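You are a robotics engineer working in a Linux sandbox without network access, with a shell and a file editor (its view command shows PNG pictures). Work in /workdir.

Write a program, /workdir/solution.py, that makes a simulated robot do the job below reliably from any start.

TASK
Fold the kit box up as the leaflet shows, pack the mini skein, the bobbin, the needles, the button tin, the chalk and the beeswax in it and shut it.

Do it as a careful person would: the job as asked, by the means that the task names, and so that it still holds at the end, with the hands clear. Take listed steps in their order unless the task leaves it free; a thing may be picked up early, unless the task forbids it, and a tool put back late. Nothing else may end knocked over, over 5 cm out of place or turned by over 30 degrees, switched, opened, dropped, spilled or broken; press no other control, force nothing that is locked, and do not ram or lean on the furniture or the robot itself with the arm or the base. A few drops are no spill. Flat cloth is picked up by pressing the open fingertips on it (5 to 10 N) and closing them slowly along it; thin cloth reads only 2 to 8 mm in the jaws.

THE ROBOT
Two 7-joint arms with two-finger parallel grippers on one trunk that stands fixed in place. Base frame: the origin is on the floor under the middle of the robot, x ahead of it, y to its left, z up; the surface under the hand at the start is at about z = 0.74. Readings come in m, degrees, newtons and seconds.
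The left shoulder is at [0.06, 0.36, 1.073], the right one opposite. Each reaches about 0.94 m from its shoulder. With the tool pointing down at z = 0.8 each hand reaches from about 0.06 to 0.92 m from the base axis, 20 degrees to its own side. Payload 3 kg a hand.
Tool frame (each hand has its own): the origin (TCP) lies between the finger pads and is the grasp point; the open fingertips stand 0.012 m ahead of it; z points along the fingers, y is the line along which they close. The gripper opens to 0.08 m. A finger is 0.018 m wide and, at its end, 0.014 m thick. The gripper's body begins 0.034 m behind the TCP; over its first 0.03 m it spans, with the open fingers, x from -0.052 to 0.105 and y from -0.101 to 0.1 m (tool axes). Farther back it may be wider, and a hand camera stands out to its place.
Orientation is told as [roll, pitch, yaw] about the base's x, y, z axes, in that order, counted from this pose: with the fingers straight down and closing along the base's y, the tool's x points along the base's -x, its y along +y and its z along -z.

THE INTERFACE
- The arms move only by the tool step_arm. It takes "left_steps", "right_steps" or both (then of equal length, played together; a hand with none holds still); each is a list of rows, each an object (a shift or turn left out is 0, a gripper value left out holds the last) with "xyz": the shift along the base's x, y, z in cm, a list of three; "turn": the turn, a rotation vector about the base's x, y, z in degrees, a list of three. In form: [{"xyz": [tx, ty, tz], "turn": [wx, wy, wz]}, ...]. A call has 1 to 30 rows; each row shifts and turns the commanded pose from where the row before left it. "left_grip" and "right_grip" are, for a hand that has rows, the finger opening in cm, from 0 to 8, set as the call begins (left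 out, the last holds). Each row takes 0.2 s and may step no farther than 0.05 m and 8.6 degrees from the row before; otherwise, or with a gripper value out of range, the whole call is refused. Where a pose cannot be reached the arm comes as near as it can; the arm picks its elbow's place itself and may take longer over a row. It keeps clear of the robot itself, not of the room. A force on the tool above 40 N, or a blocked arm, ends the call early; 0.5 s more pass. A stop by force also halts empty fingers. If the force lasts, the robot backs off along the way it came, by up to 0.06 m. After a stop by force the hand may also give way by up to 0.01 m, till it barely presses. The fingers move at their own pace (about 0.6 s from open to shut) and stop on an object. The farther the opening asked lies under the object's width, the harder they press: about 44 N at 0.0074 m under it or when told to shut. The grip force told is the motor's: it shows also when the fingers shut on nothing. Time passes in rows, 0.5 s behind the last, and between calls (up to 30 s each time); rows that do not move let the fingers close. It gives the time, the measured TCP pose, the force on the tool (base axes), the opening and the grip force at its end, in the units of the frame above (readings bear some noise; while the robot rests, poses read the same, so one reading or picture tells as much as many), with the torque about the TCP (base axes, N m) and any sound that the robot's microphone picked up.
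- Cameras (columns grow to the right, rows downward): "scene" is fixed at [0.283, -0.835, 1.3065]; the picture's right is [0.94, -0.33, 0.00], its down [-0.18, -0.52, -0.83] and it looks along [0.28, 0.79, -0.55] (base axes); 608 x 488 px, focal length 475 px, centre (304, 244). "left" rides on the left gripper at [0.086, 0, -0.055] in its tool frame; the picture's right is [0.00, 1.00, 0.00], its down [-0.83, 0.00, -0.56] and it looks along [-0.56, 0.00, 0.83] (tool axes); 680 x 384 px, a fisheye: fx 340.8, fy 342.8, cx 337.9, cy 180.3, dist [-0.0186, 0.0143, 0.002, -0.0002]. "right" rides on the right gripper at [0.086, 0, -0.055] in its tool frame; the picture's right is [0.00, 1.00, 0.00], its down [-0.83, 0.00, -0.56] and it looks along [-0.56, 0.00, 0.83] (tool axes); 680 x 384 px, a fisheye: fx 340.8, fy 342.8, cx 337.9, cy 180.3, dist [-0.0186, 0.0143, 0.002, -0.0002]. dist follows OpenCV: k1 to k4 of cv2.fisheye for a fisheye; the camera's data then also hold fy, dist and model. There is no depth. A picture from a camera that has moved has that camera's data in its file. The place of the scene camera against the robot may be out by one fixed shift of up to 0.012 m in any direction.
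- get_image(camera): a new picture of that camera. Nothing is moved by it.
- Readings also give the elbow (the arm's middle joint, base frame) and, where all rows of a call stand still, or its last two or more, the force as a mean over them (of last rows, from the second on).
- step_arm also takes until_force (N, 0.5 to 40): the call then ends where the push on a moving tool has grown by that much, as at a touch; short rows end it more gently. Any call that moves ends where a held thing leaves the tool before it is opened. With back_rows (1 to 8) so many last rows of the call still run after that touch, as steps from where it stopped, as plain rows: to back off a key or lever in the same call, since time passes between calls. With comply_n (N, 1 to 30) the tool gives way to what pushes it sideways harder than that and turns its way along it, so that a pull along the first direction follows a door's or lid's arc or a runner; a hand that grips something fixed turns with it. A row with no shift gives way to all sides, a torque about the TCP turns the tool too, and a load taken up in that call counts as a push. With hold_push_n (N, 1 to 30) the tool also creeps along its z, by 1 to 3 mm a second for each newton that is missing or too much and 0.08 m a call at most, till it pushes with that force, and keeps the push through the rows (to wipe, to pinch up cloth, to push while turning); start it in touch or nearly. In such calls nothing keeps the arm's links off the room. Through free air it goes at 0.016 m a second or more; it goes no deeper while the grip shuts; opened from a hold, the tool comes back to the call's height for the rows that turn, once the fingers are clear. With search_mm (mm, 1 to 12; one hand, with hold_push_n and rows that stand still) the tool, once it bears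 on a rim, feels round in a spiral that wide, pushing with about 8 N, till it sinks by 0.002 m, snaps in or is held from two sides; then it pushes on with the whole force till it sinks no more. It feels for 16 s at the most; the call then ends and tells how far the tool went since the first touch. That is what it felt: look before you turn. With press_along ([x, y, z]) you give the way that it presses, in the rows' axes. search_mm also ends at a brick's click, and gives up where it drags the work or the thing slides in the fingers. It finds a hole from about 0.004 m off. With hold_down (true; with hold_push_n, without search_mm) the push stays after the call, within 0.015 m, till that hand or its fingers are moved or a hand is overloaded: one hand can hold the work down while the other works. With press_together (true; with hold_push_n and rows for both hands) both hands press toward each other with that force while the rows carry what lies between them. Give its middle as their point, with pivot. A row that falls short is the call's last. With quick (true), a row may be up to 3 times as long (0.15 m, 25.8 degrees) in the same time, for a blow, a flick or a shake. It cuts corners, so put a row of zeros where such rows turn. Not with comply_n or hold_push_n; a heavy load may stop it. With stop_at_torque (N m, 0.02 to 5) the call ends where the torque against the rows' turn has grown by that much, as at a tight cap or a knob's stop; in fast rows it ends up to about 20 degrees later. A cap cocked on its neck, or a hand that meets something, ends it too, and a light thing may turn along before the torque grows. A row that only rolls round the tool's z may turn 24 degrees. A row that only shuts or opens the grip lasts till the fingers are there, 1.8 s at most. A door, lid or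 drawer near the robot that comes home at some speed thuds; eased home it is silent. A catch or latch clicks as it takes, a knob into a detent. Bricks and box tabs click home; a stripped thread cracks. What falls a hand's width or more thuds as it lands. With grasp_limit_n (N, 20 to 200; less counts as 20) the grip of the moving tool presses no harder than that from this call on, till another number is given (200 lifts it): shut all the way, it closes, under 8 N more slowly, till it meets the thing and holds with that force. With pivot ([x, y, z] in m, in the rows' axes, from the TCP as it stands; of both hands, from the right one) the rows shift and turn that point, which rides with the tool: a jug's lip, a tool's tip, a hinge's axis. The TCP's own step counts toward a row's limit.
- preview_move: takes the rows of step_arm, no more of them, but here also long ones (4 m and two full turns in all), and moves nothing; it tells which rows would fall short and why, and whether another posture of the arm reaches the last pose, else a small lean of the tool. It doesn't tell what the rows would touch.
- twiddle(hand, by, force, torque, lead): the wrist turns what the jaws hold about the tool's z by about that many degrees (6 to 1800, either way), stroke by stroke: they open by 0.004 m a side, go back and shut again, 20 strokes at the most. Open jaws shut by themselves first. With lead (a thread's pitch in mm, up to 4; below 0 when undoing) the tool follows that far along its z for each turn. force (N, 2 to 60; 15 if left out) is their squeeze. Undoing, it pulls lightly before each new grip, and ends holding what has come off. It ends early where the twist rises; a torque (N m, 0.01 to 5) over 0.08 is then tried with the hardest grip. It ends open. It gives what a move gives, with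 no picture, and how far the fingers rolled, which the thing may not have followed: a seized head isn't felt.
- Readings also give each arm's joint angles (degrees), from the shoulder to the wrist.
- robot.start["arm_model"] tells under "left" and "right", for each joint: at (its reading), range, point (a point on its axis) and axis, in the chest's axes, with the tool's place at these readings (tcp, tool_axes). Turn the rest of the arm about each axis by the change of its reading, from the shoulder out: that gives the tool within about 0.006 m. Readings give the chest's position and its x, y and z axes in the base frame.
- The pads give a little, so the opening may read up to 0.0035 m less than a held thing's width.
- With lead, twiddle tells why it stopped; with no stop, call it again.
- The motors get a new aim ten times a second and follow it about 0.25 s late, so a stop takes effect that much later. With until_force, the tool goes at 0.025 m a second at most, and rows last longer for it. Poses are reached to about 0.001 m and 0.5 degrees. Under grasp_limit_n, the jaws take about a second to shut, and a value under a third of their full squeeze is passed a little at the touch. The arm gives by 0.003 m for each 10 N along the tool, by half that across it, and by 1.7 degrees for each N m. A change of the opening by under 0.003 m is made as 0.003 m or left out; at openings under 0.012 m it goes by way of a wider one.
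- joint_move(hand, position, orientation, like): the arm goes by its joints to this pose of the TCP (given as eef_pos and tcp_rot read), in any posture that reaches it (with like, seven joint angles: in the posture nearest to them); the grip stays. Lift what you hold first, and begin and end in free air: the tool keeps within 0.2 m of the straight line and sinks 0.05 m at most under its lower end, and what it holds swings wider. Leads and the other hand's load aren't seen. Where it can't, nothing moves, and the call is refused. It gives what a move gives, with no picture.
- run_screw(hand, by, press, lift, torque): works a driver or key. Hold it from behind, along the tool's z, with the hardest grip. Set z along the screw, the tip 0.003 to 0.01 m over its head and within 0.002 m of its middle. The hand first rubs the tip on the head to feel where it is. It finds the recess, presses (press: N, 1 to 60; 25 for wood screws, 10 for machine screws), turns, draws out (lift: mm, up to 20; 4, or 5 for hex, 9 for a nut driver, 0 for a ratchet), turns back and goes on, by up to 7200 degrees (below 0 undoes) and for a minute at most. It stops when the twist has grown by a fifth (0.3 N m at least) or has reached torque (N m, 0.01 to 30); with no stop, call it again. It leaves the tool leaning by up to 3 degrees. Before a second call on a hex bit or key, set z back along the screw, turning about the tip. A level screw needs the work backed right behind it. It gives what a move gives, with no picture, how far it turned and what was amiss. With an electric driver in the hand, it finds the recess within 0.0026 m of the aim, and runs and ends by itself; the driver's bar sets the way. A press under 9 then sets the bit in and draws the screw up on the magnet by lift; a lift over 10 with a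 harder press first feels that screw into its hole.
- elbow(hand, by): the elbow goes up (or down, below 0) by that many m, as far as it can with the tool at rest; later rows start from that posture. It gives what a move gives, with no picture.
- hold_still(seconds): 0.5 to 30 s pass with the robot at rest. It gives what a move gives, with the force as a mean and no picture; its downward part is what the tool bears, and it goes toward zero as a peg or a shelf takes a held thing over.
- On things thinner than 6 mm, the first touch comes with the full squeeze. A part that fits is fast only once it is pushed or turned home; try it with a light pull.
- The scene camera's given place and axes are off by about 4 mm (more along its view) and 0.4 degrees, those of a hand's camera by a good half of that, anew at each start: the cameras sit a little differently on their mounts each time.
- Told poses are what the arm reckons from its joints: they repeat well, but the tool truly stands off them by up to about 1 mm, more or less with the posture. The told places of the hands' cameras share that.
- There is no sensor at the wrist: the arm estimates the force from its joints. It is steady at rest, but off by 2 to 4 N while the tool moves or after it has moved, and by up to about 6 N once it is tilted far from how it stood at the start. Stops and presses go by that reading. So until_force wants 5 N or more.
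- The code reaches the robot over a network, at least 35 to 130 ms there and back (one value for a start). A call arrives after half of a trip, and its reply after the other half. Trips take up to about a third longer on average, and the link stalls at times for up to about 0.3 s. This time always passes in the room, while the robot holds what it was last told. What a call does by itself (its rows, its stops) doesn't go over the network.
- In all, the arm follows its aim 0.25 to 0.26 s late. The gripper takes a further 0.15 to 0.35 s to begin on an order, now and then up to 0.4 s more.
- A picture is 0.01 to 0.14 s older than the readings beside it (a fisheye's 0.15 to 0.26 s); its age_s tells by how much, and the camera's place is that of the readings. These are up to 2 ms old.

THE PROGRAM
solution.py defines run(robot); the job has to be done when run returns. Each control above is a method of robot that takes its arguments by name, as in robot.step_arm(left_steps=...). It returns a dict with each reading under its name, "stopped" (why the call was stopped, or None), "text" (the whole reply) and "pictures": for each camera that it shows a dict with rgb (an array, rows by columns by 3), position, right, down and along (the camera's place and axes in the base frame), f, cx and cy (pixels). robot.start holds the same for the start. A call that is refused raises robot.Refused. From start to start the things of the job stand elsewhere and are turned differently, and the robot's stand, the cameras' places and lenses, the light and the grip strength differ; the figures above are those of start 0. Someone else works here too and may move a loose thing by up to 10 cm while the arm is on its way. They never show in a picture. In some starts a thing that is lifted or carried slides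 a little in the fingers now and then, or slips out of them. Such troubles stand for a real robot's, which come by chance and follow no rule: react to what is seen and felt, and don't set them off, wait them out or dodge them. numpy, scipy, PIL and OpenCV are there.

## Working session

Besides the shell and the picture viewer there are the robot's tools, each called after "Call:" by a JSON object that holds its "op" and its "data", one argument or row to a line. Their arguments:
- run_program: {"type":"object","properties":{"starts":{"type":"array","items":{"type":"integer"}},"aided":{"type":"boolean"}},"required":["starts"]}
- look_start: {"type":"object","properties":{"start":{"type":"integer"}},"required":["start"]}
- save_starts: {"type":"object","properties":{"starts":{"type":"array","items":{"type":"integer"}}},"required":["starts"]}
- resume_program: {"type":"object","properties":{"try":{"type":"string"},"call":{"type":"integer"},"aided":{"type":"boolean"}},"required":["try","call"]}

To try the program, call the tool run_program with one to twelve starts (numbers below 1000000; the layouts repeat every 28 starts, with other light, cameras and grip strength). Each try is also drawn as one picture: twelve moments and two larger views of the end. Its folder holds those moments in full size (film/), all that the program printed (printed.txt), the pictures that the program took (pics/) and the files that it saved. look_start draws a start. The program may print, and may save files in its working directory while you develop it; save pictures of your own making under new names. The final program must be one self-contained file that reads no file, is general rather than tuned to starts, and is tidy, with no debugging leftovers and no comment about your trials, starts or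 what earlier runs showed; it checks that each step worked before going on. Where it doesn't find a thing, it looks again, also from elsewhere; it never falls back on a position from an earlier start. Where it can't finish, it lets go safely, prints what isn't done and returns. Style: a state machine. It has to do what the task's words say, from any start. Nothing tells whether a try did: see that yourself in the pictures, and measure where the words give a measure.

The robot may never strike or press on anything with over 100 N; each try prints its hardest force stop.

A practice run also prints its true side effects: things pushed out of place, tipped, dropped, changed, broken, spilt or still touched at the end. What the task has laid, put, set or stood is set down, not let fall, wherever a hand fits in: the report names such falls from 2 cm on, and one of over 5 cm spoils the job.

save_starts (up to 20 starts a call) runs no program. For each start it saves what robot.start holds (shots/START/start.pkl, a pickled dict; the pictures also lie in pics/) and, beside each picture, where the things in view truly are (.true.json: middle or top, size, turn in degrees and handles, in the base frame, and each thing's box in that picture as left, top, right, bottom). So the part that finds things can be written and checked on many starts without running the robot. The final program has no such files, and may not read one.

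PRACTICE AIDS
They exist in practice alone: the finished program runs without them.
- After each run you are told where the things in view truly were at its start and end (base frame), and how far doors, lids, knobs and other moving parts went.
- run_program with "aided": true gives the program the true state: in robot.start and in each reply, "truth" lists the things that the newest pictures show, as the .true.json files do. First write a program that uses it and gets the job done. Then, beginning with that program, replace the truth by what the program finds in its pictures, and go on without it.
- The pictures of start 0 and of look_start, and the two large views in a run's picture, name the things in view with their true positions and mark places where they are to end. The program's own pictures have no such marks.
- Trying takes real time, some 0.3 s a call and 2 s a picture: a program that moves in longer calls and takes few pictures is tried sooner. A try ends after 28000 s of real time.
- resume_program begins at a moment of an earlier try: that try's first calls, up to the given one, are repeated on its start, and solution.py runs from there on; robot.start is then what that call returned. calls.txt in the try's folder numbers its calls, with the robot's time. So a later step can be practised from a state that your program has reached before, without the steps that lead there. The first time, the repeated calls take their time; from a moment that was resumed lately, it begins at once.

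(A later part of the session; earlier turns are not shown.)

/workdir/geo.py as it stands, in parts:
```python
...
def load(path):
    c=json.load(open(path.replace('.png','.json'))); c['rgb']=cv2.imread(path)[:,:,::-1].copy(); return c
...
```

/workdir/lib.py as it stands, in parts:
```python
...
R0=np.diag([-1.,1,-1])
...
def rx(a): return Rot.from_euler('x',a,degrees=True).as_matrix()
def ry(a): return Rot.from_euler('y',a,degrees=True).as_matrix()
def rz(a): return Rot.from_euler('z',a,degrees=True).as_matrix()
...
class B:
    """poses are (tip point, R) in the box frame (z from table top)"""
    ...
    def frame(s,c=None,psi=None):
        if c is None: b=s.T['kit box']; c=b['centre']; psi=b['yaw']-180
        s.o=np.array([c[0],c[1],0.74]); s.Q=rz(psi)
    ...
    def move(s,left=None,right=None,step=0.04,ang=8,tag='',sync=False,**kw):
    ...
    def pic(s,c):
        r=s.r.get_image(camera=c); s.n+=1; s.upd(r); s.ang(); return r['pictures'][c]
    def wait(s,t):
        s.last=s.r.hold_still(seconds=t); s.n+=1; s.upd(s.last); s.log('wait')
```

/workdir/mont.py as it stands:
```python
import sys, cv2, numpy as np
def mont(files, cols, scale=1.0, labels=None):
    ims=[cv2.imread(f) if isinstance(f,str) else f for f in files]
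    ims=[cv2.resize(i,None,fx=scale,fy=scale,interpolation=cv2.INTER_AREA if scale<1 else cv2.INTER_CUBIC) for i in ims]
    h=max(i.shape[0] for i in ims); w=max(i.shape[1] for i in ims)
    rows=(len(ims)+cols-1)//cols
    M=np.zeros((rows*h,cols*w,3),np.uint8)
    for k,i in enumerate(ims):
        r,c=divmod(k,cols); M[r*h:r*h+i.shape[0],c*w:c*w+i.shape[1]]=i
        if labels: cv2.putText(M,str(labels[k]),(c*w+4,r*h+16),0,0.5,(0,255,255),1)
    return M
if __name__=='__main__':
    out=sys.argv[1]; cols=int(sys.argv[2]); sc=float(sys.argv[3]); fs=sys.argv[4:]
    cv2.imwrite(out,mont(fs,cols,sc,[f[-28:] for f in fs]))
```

Call:
{"op": "resume_program", "data": {
  "try": "017_start5",
  "call": 13,
  "aided": true
}}

```text
start 5: the program ran to its end; ended at 81 s after 11 calls; force stops 0; side effects: kit right side is still touched; kit left side is still touched; picture: runs/018_start5/film.png
truly, at the start (base frame, m): kit box middle [0.52, -0.049, 0.741], turned -178.0 degrees; mini skein middle [0.419, 0.186, 0.75], turned 85.0 degrees; kit box inside top [0.52, -0.051, 0.743], turned -178.0 degrees; bobbin middle [0.54, 0.451, 0.75], turned 163.0 degrees; needles middle [0.577, 0.351, 0.748], turned 84.0 degrees; button tin middle [0.641, 0.221, 0.749], turned 156.0 degrees; chalk middle [0.461, 0.264, 0.748], turned 158.0 degrees; beeswax middle [0.628, 0.452, 0.748], turned 153.0 degrees; kit box front wall middle [0.516, 0.084, 0.741], turned to -0.0 degrees (shut 90.0, open 0.0); kit box wall top middle [0.516, 0.114, 0.741], turned to -0.0 degrees (shut 90.0, open 0.0); kit box inner wall middle [0.515, 0.143, 0.741], turned to 0.0 degrees (shut 90.0, open 0.0); kit box left front ear middle [0.644, 0.087, 0.741], turned to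 -0.0 degrees (shut 90.0, open 0.0); kit box left side middle [0.648, -0.046, 0.741], turned to 0.0 degrees (shut 90.0, open 0.0); kit box right front ear middle [0.389, 0.08, 0.741], turned to -0.0 degrees (shut 90.0, open 0.0); kit box right side middle [0.392, -0.053, 0.741], turned to 0.0 degrees (shut 90.0, open 0.0); kit box back wall middle [0.524, -0.182, 0.741], turned to -0.0 degrees (shut 90.0, open 0.0)
truly, at the end (base frame, m): kit box middle [0.525, -0.053, 0.742], turned -179.0 degrees; mini skein middle [0.419, 0.186, 0.75], turned 85.0 degrees; kit box inside top [0.525, -0.055, 0.743], turned -179.0 degrees; bobbin middle [0.54, 0.451, 0.75], turned 163.0 degrees; needles middle [0.577, 0.351, 0.748], turned 84.0 degrees; button tin middle [0.641, 0.221, 0.749], turned 156.0 degrees; chalk middle [0.461, 0.264, 0.748], turned 158.0 degrees; beeswax middle [0.628, 0.452, 0.748], turned 153.0 degrees; kit box left side middle [0.653, -0.051, 0.742], turned to 0.1 degrees (shut 90.0, open 0.0); kit box right side middle [0.423, -0.055, 0.769], turned to 88.9 degrees (shut 90.0, open 0.0); kit box left front ear middle [0.65, 0.082, 0.742], turned to 1.0 degrees (shut 90.0, open 0.0); kit box right front ear middle [0.42, 0.078, 0.769], turned to -1.2 degrees (shut 90.0, open 0.0); kit box right back ear middle [0.425, -0.187, 0.769], turned to 0.0 degrees (shut 90.0, open 0.0); kit box left back ear middle [0.655, -0.183, 0.742], turned to 0.8 degrees (shut 90.0, open 0.0); kit box front wall middle [0.522, 0.08, 0.742], turned to 0.3 degrees (shut 90.0, open 0.0); kit box back wall middle [0.527, -0.186, 0.742], turned to -0.1 degrees (shut 90.0, open 0.0)
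truly, parts that move: kit box front wall turns from 90 (shut) to 0 (open) degrees: -0 at the start, -0.2 to 2.3 on the way, 0.3 at the end; kit box wall top turns from 90 (shut) to 0 (open) degrees: -0 at the start, -0 to 1.5 on the way, 1.1 at the end; kit box inner wall turns from 90 (shut) to 0 (open) degrees: 0 at the start, 0 to 0.6 on the way, 0.6 at the end; kit box left front ear turns from 90 (shut) to 0 (open) degrees: -0 at the start, -0 to 2.2 on the way, 1 at the end; kit box left side turns from 90 (shut) to 0 (open) degrees: 0 at the start, -0.1 to 1.5 on the way, 0.1 at the end; kit box right front ear turns from 90 (shut) to 0 (open) degrees: -0 at the start, -2.8 to -0 on the way, -1.2 at the end; kit box right side turns from 90 (shut) to 0 (open) degrees: 0 at the start, 0 to 125.3 on the way, 88.9 at the end; kit box back wall turns from 90 (shut) to 0 (open) degrees: -0 at the start, -3.6 to 0.4 on the way, -0.1 at the end
#1 wait L 99.8,250.4,150.0 e0.0,0.0,0.0 F-1.4,-2.4,2.4 R -81.7,0.3,27.5 e-0.1,-0.0,0.0 F2.0,-0.2,1.3 w2.8 || 6,4,7 y-176 t2 RS=125 LFE=2 RFE=-3 FW=2 WT=1 BW=-3
#2  R -101.4,0.4,33.2 e0.1,0.4,-0.8 F0,-2,0 w2.5 || -0,-1,10 y-178 t4 RS=90 LFE=2 RFE=-1 FW=2 WT=1 BW=-4
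#3 held25 R -101.6,-0.1,33.2 e-0.1,-0.1,-0.8 F-0.1,-0.6,0.0 w80.1 || -0,-2,2 y-178 t0 RS=74 LFE=1 RFE=-1 FW=1 WT=1
#4  R -101.6,-0.0,34.1 e-0.1,-0.0,0.1 F-0.5,-0.3,0.7 w2.5 || -0,-1,2 y-178 t0 RS=90 LFE=1 RFE=-1 WT=1
#5  R -110.5,-1.0,33.3 e-0.2,-1.0,0.4 F-0,-2,4 w2.5 || -1,-3,1 y-179 t0 RS=76 LFE=1 RFE=-1 WT=1
#6  R -110.7,-0.5,34.0 e-0.4,-0.5,1.1 F-1,-4,7 w2.5 || -1,-3,1 y-179 t0 RS=76 LFE=1 RFE=-1 WT=1
#7  R -110.7,0.1,34.5 e-0.4,0.1,1.6 F-1,-3,9 w2.8 || -0,-3,1 y-179 t0 RS=76 LFE=1 RFE=-1 WT=1
#8  R -110.3,-0.1,35.0 e-0.0,-0.1,2.2 F-1,-2,7 w2.5 || 1,-4,1 y-179 t0 RS=75 LFE=1 RFE=-1 WT=1
#9 cycled R -101.3,0.3,33.5 e0.2,0.3,-0.5 F-0.3,-1.0,0.2 w79.5 || 1,-4,1 y-179 t0 RS=75 LFE=1 RFE=-1 WT=1
#10  L 166.1,0.3,4.3 e0.1,0.3,1.3 F2,-1,4 R -99.4,-0.2,30.9 e0.6,-0.2,-0.7 F0,-1,0 w79.5 || 1,-4,1 y-179 t0 LS=1 RS=75 LFE=1 RFE=-1 LBE=1
#11 145 R -59.9,-0.2,40.4 e0.0,0.0,0.0 F-1,-1,-0 w79.8 [right hand out of reach, approached as far as the arm can: row 6 (row 6: the arm would meet the other arm; short by 0.005 m and 2.0 degrees)] || 5,-4,2 y-179 t0 RS=89 LFE=1 RFE=-1 LBE=1
DONE early
```

```bash
cd /workdir && cat lib.py && cat mk.sh && cat e.py && ls runs | tail -5
```

```text
import numpy as np, json, time
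from scipy.spatial.transform import Rotation as Rot
np.set_printoptions(precision=4,suppress=True,linewidth=200)
R0=np.diag([-1.,1,-1])
def Rof(rpy): return Rot.from_euler('xyz',rpy,degrees=True).as_matrix()@R0
def rx(a): return Rot.from_euler('x',a,degrees=True).as_matrix()
def ry(a): return Rot.from_euler('y',a,degrees=True).as_matrix()
def rz(a): return Rot.from_euler('z',a,degrees=True).as_matrix()
def rv(R): return Rot.from_matrix(R).as_rotvec(degrees=True)
TIP=0.012
class Done(Exception): pass
def run(robot):
    try: main(robot)
    except Done: print('DONE early')
class B:
    """poses are (tip point, R) in the box frame (z from table top)"""
    def __init__(s,robot):
        s.r=robot; s.last=robot.start; s.T={}; s.n=0; s.strict=True; s.upd(robot.start)
        s.cmd={h:s.meas(h) for h in('left','right')}
        s.o=np.array([0,0,0.74]); s.Q=np.eye(3)
    def upd(s,r):
        s.seen=[]
        for t in r.get('truth',[]) or []:
            s.T[t['name']]=t; s.seen.append(t['name'])
    def frame(s,c=None,psi=None):
        if c is None: b=s.T['kit box']; c=b['centre']; psi=b['yaw']-180
        s.o=np.array([c[0],c[1],0.74]); s.Q=rz(psi)
    def meas(s,h): return np.array(s.last[h+'_eef_pos']), Rof(s.last[h+'_tcp_rot'])
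    def tip(s,h):
        p,R=s.meas(h); return s.Q.T@(p+R[:,2]*TIP-s.o)
    def ctip(s,h):
        p,R=s.cmd[h]; return s.Q.T@(p+R[:,2]*TIP-s.o), s.Q.T@R
    def world(s,p,R):
        R=s.Q@R; return s.o+s.Q@np.array(p,float)-R[:,2]*TIP, R
    def F(s,h): return s.Q.T@np.array(s.last.get(h+'_mean force',s.last[h+'_ft_force']))
    def move(s,left=None,right=None,step=0.04,ang=8,tag='',sync=False,**kw):
        W={h:[s.world(*w) for w in ws] for h,ws in(('left',left),('right',right)) if ws}
        if sync:
            for h in W: s.cmd[h]=s.meas(h)
        N=max(len(w) for w in W.values())
        for h in W: W[h]+= [W[h][-1]]*(N-len(W[h]))
        rows={h:[] for h in W}; cur={h:s.cmd[h] for h in W}
        for k in range(N):
            d={h:(W[h][k][0]-cur[h][0], rv(W[h][k][1]@cur[h][1].T)) for h in W}
            n=int(max(max(np.linalg.norm(a)/step,np.linalg.norm(w)/ang) for a,w in d.values())-1e-6)+1
            for h in W:
                rows[h]+=[dict(xyz=[float(x) for x in d[h][0]*100/n],turn=[float(x) for x in d[h][1]/n])]*n; cur[h]=W[h][k]
        M=len(next(iter(rows.values())))
        for i in range(0,M,30):
            s.last=s.r.step_arm(**{h+'_steps':rows[h][i:i+30] for h in W},**kw); s.n+=1; s.upd(s.last)
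            if s.last['stopped'] or 'out of reach' in s.last['text']: break
        for h in W: s.cmd[h]=s.meas(h) if (s.last['stopped'] or 'hold_push_n' in kw or h+' hand out of reach' in s.last['text']) else cur[h]
        s.log(tag,W)
        if 'out of reach' in s.last['text'] and s.strict: raise Done
        return s.last['stopped']
    def log(s,tag,hs=('left','right')):
        m=f"#{s.n} {tag}"
        for h in hs:
            e=s.tip(h)-s.ctip(h)[0]
            f=lambda a,d=1:','.join(f'{x:.{d}f}' for x in a)
            m+=f" {h[0].upper()} {f(s.tip(h)*1000)} e{f(e*1000)} F{f(s.F(h),1 if h+'_mean force' in s.last else 0)}"+(f" w{s.last[h+'_gripper_width']*1000:.1f}" if s.last[h+'_gripper_width']>0.0003 else '')
        if s.last['stopped']: m+=' STOP '+str(s.last['stopped'])[8:60]
        for l in s.last['text'].split('\n'):
            if not l.startswith(('t:','left_','right_','chest','stopped in','stops so far')) and 'joints allow' not in l and l.strip(): m+=' ['+l[:160]+']'
        print(m+s.angs())
    def ang(s): print('   ',s.angs())
    def angs(s):
        b=s.T['kit box']; c=s.Q.T@(np.array(b['centre'])-s.o)
        ab={'left side':'LS','right side':'RS','left front ear':'LFE','right front ear':'RFE','left back ear':'LBE','right back ear':'RBE','front wall':'FW','wall top':'WT','inner wall':'IW','back wall':'BW','lid':'LID','left lid wing':'LW','right lid wing':'RW','lid flap':'FL'}
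        s.A={v:s.T['kit box '+k]['now'] for k,v in ab.items() if 'kit box '+k in s.T}
        return f" || {c[0]*1000:.0f},{c[1]*1000:.0f},{c[2]*1000:.0f} y{b['yaw']:.0f} t{b['tilt']} "+' '.join(f"{v}={s.T['kit box '+k]['now']:.0f}" for k,v in ab.items() if 'kit box '+k in s.seen and abs(s.T['kit box '+k]['now'])>0.6)
    def pic(s,c):
        r=s.r.get_image(camera=c); s.n+=1; s.upd(r); s.ang(); return r['pictures'][c]
    def wait(s,t):
        s.last=s.r.hold_still(seconds=t); s.n+=1; s.upd(s.last); s.log('wait')
#!/bin/bash
cat lib.py "$@" > solution.py
def main(robot):
    b=B(robot); b.frame([0.52,-0.049],2)
    V=-0.0
    def P(u,z,a,l=10,w=0.04):
        # outer pad's lower edge at (u,z); lean a (positive = inward)
        M=rx(l)@ry(a)
        return (np.array([u,V,z+0.009*np.sin(np.radians(l))])+M@[w,0,0],M@rz(90)@R0)
    def G(A): a=np.radians(A); return P(-0.1015+0.034*np.sin(a),0.034*np.cos(a),A,0,w=0)
    b.wait(25)
    b.move(right=[G(20),G(0)])
    b.move(right=[G(0)]*3,right_grip=8,tag='held25')
    b.move(right=[G(0)]*3,right_grip=0)
    for k in range(4):
        b.move(right=[G(20),G(37),G(37),G(20),G(0),G(-15)])
    b.move(right=[G(0)]*3,right_grip=8,tag='cycled')
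    RL=rx(-17)@rz(-30)@R0
    L=[([0.166,V,0.003],RL)]
    b.move(left=[([0.18,V,0.1],RL),([0.18,V,0.01],RL)]+L,right=[P(-0.14,0.03,0)])
    for AA in (145,160,175):
        W=[]
        for A in list(range(80,AA,10))+[AA]*3:
            a=np.radians(A); r=0.038
            W.append(P(-0.1015-r*np.cos(a)+0.003,r*np.sin(a)+0.0015-0.0015*np.cos(a)-0.002*(A>120),-15*max(0,A-90)/70))
        b.move(right=W,step=0.01,tag=str(AA))
        b.move(right=W[::-2]+[P(-0.14,0.03,0)],step=0.02)
    b.wait(10)
    b.pic('scene')
014_start5
015_start5
016_start5
017_start5
018_start5
```

View /workdir/start0/pics/000_scene.png

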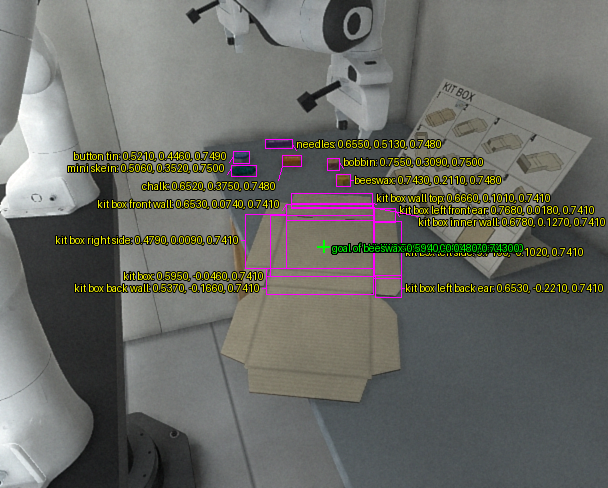

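```bash
cd /workdir && ls runs/017_start5 && cut -c1-110 runs/017_start5/calls.txt && sed -n '/^def main/,$p' runs/017_start5/solution.py; sed -n '/^def main/,$p' runs/015_start5/solution.py | head -20; cat runs/017_start5/printed.txt | cut -c1-200
```

```text
calls.txt
film
film.png
pics
printed.txt
solution.py
1 4.6 s step_arm
2 6.5 s step_arm
3 7.9 s step_arm
4 9.9 s step_arm
5 12.1 s step_arm
6 14.2 s step_arm
7 16.4 s step_arm
8 21.2 s step_arm
9 21.3 s get_image
10 23.0 s step_arm
11 24.6 s step_arm
12 26.3 s step_arm
13 27.7 s step_arm
14 29.7 s step_arm
15 31.8 s step_arm
16 34.4 s hold_still
def main(robot):
    b=B(robot); b.frame([0.52,-0.049],2)
    V=-0.0
    RL=rx(-17)@R0
    def P(u,z,a,l=10,w=0.04):
        # outer pad's lower edge at (u,z); lean a (positive = inward)
        M=rx(l)@ry(a)
        return (np.array([u,V,z+0.009*np.sin(np.radians(l))])+M@[w,0,0],M@rz(90)@R0)
    zl=0.014*np.sin(np.radians(17))
    L=[([0.156,V,zl-0.004],RL)]
    U=-0.1465
    b.cmd['left']=b.world([0.162,V,zl-0.0005],RL); b.cmd['right']=b.world(*P(-0.153,0.0003,-3))
    b.move(left=L*3,right=[P(U,0.0003,-3)]*3,step=0.004)
    W=[]
    for A in (3,6,9,12,15,18,21,25,30,35,40,45,50,55,55):
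        a=np.radians(A); z=0.053*np.sin(a)+0.0003; u=U+0.053*(1-np.cos(a))+0.0015*np.sin(a)-0.004*max(0,A-20)/35
        lean=np.degrees(np.arcsin((z-0.0035)/0.094)) if z>0.0035 else np.degrees(np.arcsin((z-0.0035)/0.08))
        W.append(P(u,z-0.002*A/55,min(lean,5)))
    b.move(left=L,right=W[:7],step=0.01)
    b.move(left=L,right=W[7:],step=0.01)
    if b.A['RS']<10: return
    L=[([0.162,V,zl-0.002],RL)]
    b.move(left=L,right=[P(-0.14,0.036,0),P(-0.158,0.025,0),P(-0.158,0.008,0)],step=0.01,tag='release')
    L=[([0.160,V,zl-0.003],RL)]
    W=[]
    for A in (25,30,40,50,60,70,80):
        a=np.radians(A); W.append(P(-0.1015-0.053*np.cos(a)+0.002,max(0.008,0.053*np.sin(a)-0.019),0))
    b.move(left=L,right=W,step=0.01,tag='up')
    b.move(left=[([0.165,V,zl],RL),([0.17,V,0.08],RL),([0.1,0.25,0.15],RL)],right=[P(-0.1015,0.034,0,w=0)],right_grip=0,step=0.02)
    b.pic('right')
    for A in (0,15,30,37):
        a=np.radians(A)
        b.move(right=[P(-0.1015+0.034*np.sin(a),0.034*np.cos(a),A,0,w=0)]*4)
    b.move(right=[P(-0.1015,0.034,0,0,w=0)]*3)
    b.move(right=[P(-0.1015,0.034,0,0,w=0)]*3,right_grip=8)
    b.wait(2)
def main(robot):
    b=B(robot); b.frame()
    V=-0.0
    RL=rx(-17)@R0
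    def P(u,z,a,l=10):
        # outer pad's lower edge at (u,z); lean a (positive = inward)
        M=rx(l)@ry(a)
        return (np.array([u,V,z+0.009*np.sin(np.radians(l))])+M@[0.04,0,0],M@rz(90)@R0)
    zl=0.014*np.sin(np.radians(17))
    b.move(left=[([0.175,V+0.1,0.15],RL),([0.175,V,0.08],RL),([0.175,V,0.012],RL)],right=[P(-0.165,0.15,-3),P(-0.162,0.1,-3),P(-0.162,0.008,-3)],left_grip=0,right_grip=8,tag='above')
    b.move(left=[([0.172,V,zl-0.0005],RL),([0.162,V,zl-0.0005],RL)],right=[P(-0.16,0.0003,-3),P(-0.153,0.0003,-3)],step=0.004)
    L=[([0.1595,V,zl-0.0005],RL)]
    U=-0.1495
    b.move(left=L*3,right=[P(U,0.0003,-3)]*3,step=0.004)
    for A in (3,6,10,15,20,25,30):
        a=np.radians(A); z=0.053*np.sin(a)+0.0003; u=U+0.053*(1-np.cos(a))+0.0015*np.sin(a)
        lean=np.degrees(np.arcsin((z-0.0035)/0.094)) if z>0.0035 else np.degrees(np.arcsin((z-0.0035)/0.08))
        b.move(left=L*3,right=[P(u,z,min(lean,8))]*3,step=0.004,tag=f'{A} {lean:.1f}')
    b.pic('scene');b.pic('right')
#1  L 162.6,2.3,4.1 e6.6,2.3,4.0 F13.1,-1.8,4.2 R -113.9,0.2,3.1 e-7.3,0.5,-0.8 F-15.5,-2.5,2.5 w80.1 || 0,1,1 y-178 t0 
#2  L 164.2,3.1,4.1 e8.2,3.1,4.0 F17,-1,2 R -110.8,0.7,14.4 e-8.1,0.1,-2.2 F-18,-3,0 w80.1 || 2,1,4 y-178 t2 LS=2 RS=11
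#3  L 162.4,2.0,3.9 e6.4,2.0,3.8 F14,1,4 R -90.9,1.4,41.3 e-4.0,0.8,1.5 F-11,-2,7 w80.1 || 0,1,1 y-178 t0 RS=58
#4 release L 162.9,0.6,3.8 e0.9,0.6,1.7 F1,2,5 R -118.7,-0.1,9.8 e-0.7,-0.1,0.2 F0,-1,1 w80.1 || -1,0,2 y-178 t0 RS=26
#5 up L 162.6,1.2,3.6 e2.6,1.2,2.5 F6,1,4 R -71.2,0.6,34.4 e-2.5,0.6,-0.4 F-4,-2,2 w80.1 || 0,0,1 y-178 t0 RS=81
#6  L 99.5,250.6,150.5 e-0.5,0.6,0.5 F-2,-2,2 R -102.2,0.6,35.9 e-0.7,0.6,0.3 F0,-1,1 w2.8 || 0,0,7 y-178 t3 RS=86
     || 0,0,7 y-178 t3 RS=86
#8  R -102.1,0.7,34.6 e-0.6,0.7,0.6 F0.0,-2.0,0.3 w2.5 || -0,-1,11 y-178 t4 RS=89 LFE=2 FW=2 WT=2 BW=-3
#9  R -93.3,0.6,33.1 e-0.6,0.6,0.3 F-0.3,-1.4,1.1 w2.8 || 3,1,10 y-177 t4 RS=104 LFE=2 RFE=-1 FW=2 WT=2 BW=-4
#10  R -85.0,0.4,29.8 e-0.5,0.4,0.3 F-0.6,-1.5,0.5 w2.8 || 5,3,8 y-176 t3 RS=118 LFE=2 RFE=-2 FW=2 WT=1 BW=-3
#11  R -81.4,0.4,27.4 e-0.3,0.4,0.2 F1.4,-0.4,1.6 w2.8 || 6,4,7 y-176 t2 RS=125 LFE=2 RFE=-3 FW=2 WT=1 BW=-3
#12  R -102.2,0.3,34.1 e-0.7,0.3,0.1 F-0.1,-1.1,0.1 w2.5 || -0,-1,10 y-178 t3 RS=89 LFE=2 RFE=-1 FW=2 WT=1 BW=-3
#13  R -102.3,0.2,33.9 e-0.8,0.2,-0.1 F0.1,-1.1,-0.4 w80.1 || 1,-0,1 y-178 t0 RS=66 LFE=1 RFE=-1 FW=1 WT=1
#14 wait L 99.8,250.4,150.3 e-0.2,0.4,0.3 F-1.8,-0.9,2.7 R -102.3,0.2,34.0 e-0.8,0.2,0.0 F0.4,-1.1,-0.8 w80.1 || 1,-0,1 y-178 t0 RS=66 LFE=1 RFE=-1 FW=1 WT=1
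```

```bash
cd /workdir && python3 -c "
import pickle,json
s=pickle.load(open('shots/5/start.pkl','rb'))
print(s.keys())
print(json.dumps(s['arm_model'])[:2500])
"; python3 - <<'E'
import json,glob
for k in range(28):
    T={}
    for f in glob.glob(f'/workdir/shots/{k}/pics/*.true.json'):
        d=json.load(open(f))
        for t in (d if isinstance(d,list) else d['things']): T[t['name']]=t
    if k==5: print([ (n,list(T[n].keys())) for n in list(T)[:3]], list(T))
E
```

```text
dict_keys(['stopped', 'text', 't', 'left_eef_pos', 'left_tcp_rot', 'left_ft_force', 'left_wrist_torque', 'left_gripper_width', 'left_gripper_force', 'left_joint angles', 'left_elbow', 'right_eef_pos', 'right_tcp_rot', 'right_ft_force', 'right_wrist_torque', 'right_gripper_width', 'right_gripper_force', 'right_joint angles', 'right_elbow', 'chest position', 'chest axes', 'pictures', 'arm_model'])
{"left": {"at": [-13.8, -38.74, 2.68, 157.16, 1.88, 61.6, -12.63], "range": [[-164.0, 164.0], [-99.0, 99.0], [-164.0, 164.0], [6.0, 174.0], [-164.0, 164.0], [-33.0, 179.0], [-209.0, 119.0]], "point": [[0.06, 0.36, 0.0], [0.06, 0.36, 0.0], [-0.1321, 0.3128, 0.2465], [-0.0687, 0.3244, 0.298], [0.2997, 0.4041, 0.1877], [0.2997, 0.4041, 0.1877], [0.3855, 0.4233, 0.0807]], "axis": [[0.0, 0.0, -1.0], [-0.2386, 0.9711, 0.0], [0.6078, 0.1493, -0.7799], [-0.2029, 0.9788, 0.0293], [-0.8581, -0.1921, 0.4762], [-0.2183, 0.9759, 0.0004], [0.0006, -0.0003, 1.0]], "slides": [false, false, false, false, false, false, false], "tcp": [0.3855, 0.4234, -0.0193], "tool_axes": [[-1.0, 0.0004, 0.0006], [0.0004, 1.0, 0.0003], [-0.0006, 0.0003, -1.0]]}, "right": {"at": [35.13, 10.5, 4.61, 106.44, -0.93, 63.12, 40.11], "range": [[-164.0, 164.0], [-99.0, 99.0], [-164.0, 164.0], [6.0, 174.0], [-164.0, 164.0], [-33.0, 179.0], [-209.0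, 119.0]], "point": [[0.06, -0.36, 0.0], [0.06, -0.36, 0.0], [0.1071, -0.3269, 0.3107], [0.1694, -0.2749, 0.2957], [0.4608, -0.0314, 0.1956], [0.4608, -0.0314, 0.1956], [0.5281, 0.0253, 0.0885]], "axis": [[0.0, 0.0, 1.0], [-0.5755, 0.8178, 0.0], [0.149, 0.1048, 0.9833], [-0.6382, 0.7697, 0.0146], [0.6823, 0.5743, -0.4524], [-0.6439, 0.7651, 0.0001], [-0.0004, -0.0001, -1.0]], "slides": [false, false, false, false, false, false, false], "tcp": [0.5281, 0.0252, -0.0115], "tool_axes": [[-1.0, 0.0004, 0.0004], [0.0004, 1.0, -0.0001], [-0.0004, -0.0001, -1.0]]}}
[('kit box', ['name', 'centre', 'size', 'yaw', 'tilt', 'foot_top_z', 'box']), ('mini skein', ['name', 'centre', 'size', 'yaw', 'tilt', 'foot_top_z', 'box']), ('kit box inside', ['name', 'top', 'size', 'yaw'])] ['kit box', 'mini skein', 'kit box inside', 'bobbin', 'needles', 'button tin', 'chalk', 'beeswax', 'kit box front wall', 'kit box wall top', 'kit box inner wall', 'kit box left front ear', 'kit box left side', 'kit box right front ear', 'kit box right side', 'kit box back wall']
```

```bash
cd /workdir && cat > steps.py <<'E'
def sind(a): return np.sin(np.radians(a))
def cosd(a): return np.cos(np.radians(a))
HU=0.1015
def turn180(pose): return (rz(180)@pose[0], rz(180)@pose[1])
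def lifter(s,u,z,a,l=10,w=0.04):
    "outer pad's lower edge at distance u from the middle; lean a (positive = inward)"
    M=rx(l)@ry(a)
    p=(np.array([-u,0,z+0.009*sind(l)])+M@[w,0,0],M@rz(90)@R0)
    return p if s<0 else turn180(p)
def fence(s,gap,z=0.0):
    "fence for side s"
    if s<0: return (np.array([0.163+gap,0,0.014*sind(17)+z]),rx(-17)@R0)
    return (np.array([-0.103-0.009*cosd(25)-gap,0,0.009*sind(25)+z]),ry(-25)@R0)
def side(b,s,over=160,hold=3):
    P,F=('right','left') if s<0 else ('left','right')
    def mv(p,f,**k):
        k={ {'pg':P+'_grip','fg':F+'_grip'}.get(n,n):v for n,v in k.items()}
        return b.move(**{P:p,F:f},**k)
    mv([lifter(s,0.165,0.15,-3),lifter(s,0.162,0.1,-3),lifter(s,0.162,0.008,-3)],[fence(s,0.012,0.15),fence(s,0.012,0.08),fence(s,0.012,0.008)],pg=8,fg=0 if s<0 else 8,tag='above')
    mv([lifter(s,0.16,0.0003,-3),lifter(s,0.153,0.0003,-3)],[fence(s,0.009,-0.0005),fence(s,-0.001,-0.0005)],step=0.004)
    L=[fence(s,-0.007,-0.004)]; U=0.1465
    mv([lifter(s,U,0.0003,-3)]*3,L*3,step=0.004,tag='squeeze')
    W=[]
    for A in (3,6,9,12,15,18,21,25,30,35,40,45,50,55,55):
        z=0.053*sind(A)+0.0003; u=U-0.053*(1-cosd(A))-0.0015*sind(A)+0.004*max(0,A-20)/35
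        lean=np.degrees(np.arcsin((z-0.0035)/0.094)) if z>0.0035 else np.degrees(np.arcsin((z-0.0035)/0.08))
        W.append(lifter(s,u,z-0.002*A/55,min(lean,5)))
    mv(W,L,step=0.01,tag='lift')
    L=[fence(s,-0.001,-0.002)]
    def push(u,z): return (np.array([s*(u+0.009),0,z]),R0)
    mv([lifter(s,0.145,0.036,0),lifter(s,0.155,0.05,0),push(0.158,0.045),push(0.158,0.008)],L,step=0.02,tag='release')
    L=[fence(s,-0.003,-0.003)]
    W=[push(HU+0.053*cosd(A)-0.002,max(0.008,0.053*sind(A)-0.017)) for A in (25,30,40,50,60,70,80)]
    mv(W,L,step=0.01,tag='up')
    r=0.04
    W=[push(HU+r*cosd(A)+0.0015*sind(A)-0.002*sind(A),0.0015+r*sind(A)-0.0015*cosd(A)+0.001*cosd(A)) for A in np.linspace(90,over,8)]
    mv(W+[W[-1]]*2,L,step=0.01,tag='over')
    if hold: b.wait(hold)
    mv(W[::-1]+[push(0.125,0.04),push(0.125,0.1)],[fence(s,0.005,0.002)]*9+[fence(s,0.012,0.08)],step=0.02,tag='back')
    b.wait(5)
E
cat > e.py <<'E'
def main(robot):
    b=B(robot); b.frame()
    side(b,-1)
    b.pic('scene')
    b.frame()
    side(b,1)
    b.pic('scene')
E
./mk.sh steps.py e.py
```

```text
(no output)
```

Call:
{"op": "run_program", "data": {
  "starts": [5],
  "aided": true
}}

```text
start 5: the program ran to its end; ended at 63 s after 22 calls; force stops 4, the hardest at 44 N; side effects: none; picture: runs/019_start5/film.png
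truly, at the start (base frame, m): kit box middle [0.52, -0.049, 0.741], turned -178.0 degrees; mini skein middle [0.419, 0.186, 0.75], turned 85.0 degrees; kit box inside top [0.52, -0.051, 0.743], turned -178.0 degrees; bobbin middle [0.54, 0.451, 0.75], turned 163.0 degrees; needles middle [0.577, 0.351, 0.748], turned 84.0 degrees; button tin middle [0.641, 0.221, 0.749], turned 156.0 degrees; chalk middle [0.461, 0.264, 0.748], turned 158.0 degrees; beeswax middle [0.628, 0.452, 0.748], turned 153.0 degrees; kit box front wall middle [0.516, 0.084, 0.741], turned to -0.0 degrees (shut 90.0, open 0.0); kit box wall top middle [0.516, 0.114, 0.741], turned to -0.0 degrees (shut 90.0, open 0.0); kit box inner wall middle [0.515, 0.143, 0.741], turned to 0.0 degrees (shut 90.0, open 0.0); kit box left front ear middle [0.644, 0.087, 0.741], turned to -0.0 degrees (shut 90.0, open 0.0); kit box left side middle [0.648, -0.046, 0.741], turned to 0.0 degrees (shut 90.0, open 0.0); kit box right front ear middle [0.389, 0.08, 0.741], turned to -0.0 degrees (shut 90.0, open 0.0); kit box right side middle [0.392, -0.053, 0.741], turned to 0.0 degrees (shut 90.0, open 0.0); kit box back wall middle [0.524, -0.182, 0.741], turned to -0.0 degrees (shut 90.0, open 0.0)
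truly, at the end (base frame, m): kit box middle [0.527, -0.05, 0.742], turned -178.0 degrees; mini skein middle [0.419, 0.186, 0.75], turned 85.0 degrees; kit box inside top [0.527, -0.051, 0.743], turned -178.0 degrees; bobbin middle [0.54, 0.451, 0.75], turned 163.0 degrees; needles middle [0.577, 0.351, 0.748], turned 84.0 degrees; button tin middle [0.641, 0.221, 0.749], turned 156.0 degrees; chalk middle [0.461, 0.264, 0.748], turned 158.0 degrees; beeswax middle [0.628, 0.452, 0.748], turned 153.0 degrees; kit box right side middle [0.421, -0.054, 0.768], turned to 79.7 degrees (shut 90.0, open 0.0); kit box left side middle [0.656, -0.045, 0.742], turned to -0.4 degrees (shut 90.0, open 0.0); kit box right front ear middle [0.416, 0.079, 0.768], turned to -0.9 degrees (shut 90.0, open 0.0); kit box right back ear middle [0.426, -0.186, 0.768], turned to -0.7 degrees (shut 90.0, open 0.0); kit box left front ear middle [0.651, 0.087, 0.742], turned to 0.1 degrees (shut 90.0, open 0.0); kit box left back ear middle [0.66, -0.177, 0.742], turned to 0.1 degrees (shut 90.0, open 0.0); kit box front wall middle [0.523, 0.084, 0.742], turned to -0.0 degrees (shut 90.0, open 0.0); kit box back wall middle [0.532, -0.183, 0.742], turned to 0.1 degrees (shut 90.0, open 0.0)
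truly, parts that move: kit box front wall turns from 90 (shut) to 0 (open) degrees: -0 at the start, -0 to 0.1 on the way, -0 at the end; kit box wall top turns from 90 (shut) to 0 (open) degrees: -0 at the start, -0 to -0 on the way, -0 at the end; kit box inner wall turns from 90 (shut) to 0 (open) degrees: 0 at the start, 0 to 0 on the way, 0 at the end; kit box left front ear turns from 90 (shut) to 0 (open) degrees: -0 at the start, -0 to 0.1 on the way, 0.1 at the end; kit box left side turns from 90 (shut) to 0 (open) degrees: 0 at the start, -0.4 to 1.2 on the way, -0.4 at the end; kit box right front ear turns from 90 (shut) to 0 (open) degrees: -0 at the start, -6.2 to -0 on the way, -0.9 at the end; kit box right side turns from 90 (shut) to 0 (open) degrees: 0 at the start, -0.1 to 138.7 on the way, 79.7 at the end; kit box back wall turns from 90 (shut) to 0 (open) degrees: -0 at the start, -0.1 to 0.1 on the way, 0.1 at the end
2 F-0,-2,0 w80.1 || -1,0,2 y-178 t0 RS=26
#6 up L 162.6,1.7,3.4 e2.6,1.7,2.3 F5,0,7 R -118.9,0.3,36.6 e-1.2,0.3,1.4 F-5,-3,5 w79.8 || -1,1,1 y-178 t0 RS=83
#7 over L 165.0,3.0,3.8 e0.0,0.0,0.0 F3,-1,3 R -78.9,1.6,29.9 e0.0,0.0,0.0 F-4,-2,6 w80.1 STOP in row 9 (right hand): the force on the tool passed  || 2,2,1 y-178 t0 RS=138 RFE=-5 RBE=-5
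#8 wait L 165.0,3.0,3.8 e0.0,0.0,0.0 F2.3,-1.6,3.9 R -78.8,1.6,29.8 e0.1,-0.0,-0.1 F-4.3,-2.2,5.7 w80.1 || 2,2,1 y-178 t0 RS=139 RFE=-6 RBE=-6
#9 back L 173.8,0.0,83.5 e-1.2,0.0,-0.6 F-0,-2,2 R -133.5,-0.4,97.7 e0.5,-0.4,-2.3 F1,-1,0 w80.1 || 3,-0,2 y-178 t0 LS=1 RS=80 RFE=-1 RBE=-1
#10 wait L 174.0,-0.1,83.4 e-1.0,-0.1,-0.7 F-0.5,-2.3,1.9 R -133.4,-0.4,97.6 e0.6,-0.4,-2.4 F1.2,-1.2,0.1 w80.1 || 3,-0,2 y-178 t0 LS=1 RS=80 RFE=-1 RBE=-1
     || 3,-0,2 y-178 t0 LS=1 RS=80 RFE=-1 RBE=-1
#12 above L 120.8,-0.2,10.8 e-1.3,-0.5,-0.8 F-1,-2,1 w80.1 R -123.3,-0.3,10.0 e-0.1,-0.3,-1.8 F-0,-1,-0 w80.1 || 0,0,2 y-178 t0 LS=1 RS=80 RFE=-1 RBE=-1
#13  L 117.3,0.6,4.0 e0.0,0.0,0.0 F-1,-1,1 w80.1 R -119.2,0.7,4.2 e0.0,0.0,0.0 F-2,-1,4 w80.1 STOP in row 6 (right hand): the force on the tool passed  || 0,0,2 y-178 t0 LS=1 RS=80 RFE=-1 RBE=-1
#14 squeeze L 116.2,1.0,4.0 e0.0,0.0,0.0 F-1,0,3 w80.1 R -118.8,0.6,4.2 e0.0,0.0,0.0 F-2,-2,2 w80.1 STOP in row 2 (right hand): the force on the tool passed  || -1,0,2 y-178 t0 LS=1 RS=80 RFE=-1 RBE=-1
#15 lift L 112.2,1.2,6.5 e0.0,0.0,0.0 F-1,-1,2 w80.1 R -112.3,0.4,3.9 e0.0,0.0,0.0 F-0,-1,1 w80.1 STOP in row 4 (right hand): the force on the tool passed  || 4,-1,2 y-178 t0 RS=80 RFE=-1 RBE=-1
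#16 release L 167.1,0.7,8.4 e0.1,0.7,0.4 F-1,-1,1 w80.1 R -111.0,0.9,3.8 e-0.8,0.9,2.0 F-4,-2,5 w79.8 || 4,-1,2 y-178 t0 RS=80 RFE=-1 RBE=-1
#17 up L 116.8,0.9,35.8 e-0.9,0.9,0.6 F-1,-2,3 w80.1 R -109.9,1.4,3.8 e-1.7,1.4,3.0 F-8,-1,10 w79.8 || 4,-1,2 y-178 t0 RS=80 RFE=-1 RBE=-1
#18 over L 72.2,0.9,16.0 e-0.5,0.9,0.3 F-0.9,-1.3,3.8 w80.1 R -109.9,1.4,3.8 e-1.7,1.4,3.0 F-7.8,-1.8,9.7 w79.8 || 4,-1,2 y-178 t0 RS=80 RFE=-1 RBE=-1
#19 wait L 72.2,0.8,16.0 e-0.5,0.8,0.3 F-0.9,-1.3,3.8 w80.1 R -109.9,1.4,3.8 e-1.7,1.4,3.0 F-7.9,-1.8,9.7 w79.8 || 4,-1,2 y-178 t0 RS=80 RFE=-1 RBE=-1
#20 back L 133.6,1.0,99.2 e-0.4,1.0,-0.8 F-2,-1,1 w80.1 R -123.2,0.5,83.4 e-0.1,0.5,-0.4 F0,-0,-1 w80.1 || 4,-1,2 y-178 t0 RS=80 RFE=-1 RBE=-1
#21 wait L 133.8,0.7,99.7 e-0.2,0.7,-0.3 F-2.2,-0.9,1.2 w80.1 R -123.0,0.4,83.4 e0.1,0.4,-0.4 F0.3,-0.6,-1.1 w80.1 || 4,-1,2 y-178 t0 RS=80 RFE=-1 RBE=-1
     || 4,-1,2 y-178 t0 RS=80 RFE=-1 RBE=-1
```

```bash
cd /workdir && ls runs/019_start5/film runs/019_start5/pics | head -40; python3 mont.py v/a.png 2 1 $(ls runs/019_start5/film/*.png | sed -n '7,10p')
```

```text
runs/019_start5/film:
00_0s.png
01_7s.png
02_12s.png
03_18s.png
04_24s.png
05_33s.png
06_39s.png
07_45s.png
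08_54s.png
09_63s.png
10_63s.png
11_63s.png

runs/019_start5/pics:
000_left.json
000_left.png
000_right.json
000_right.png
000_scene.json
000_scene.png
016_scene.json
016_scene.png
031_scene.json
031_scene.png
```

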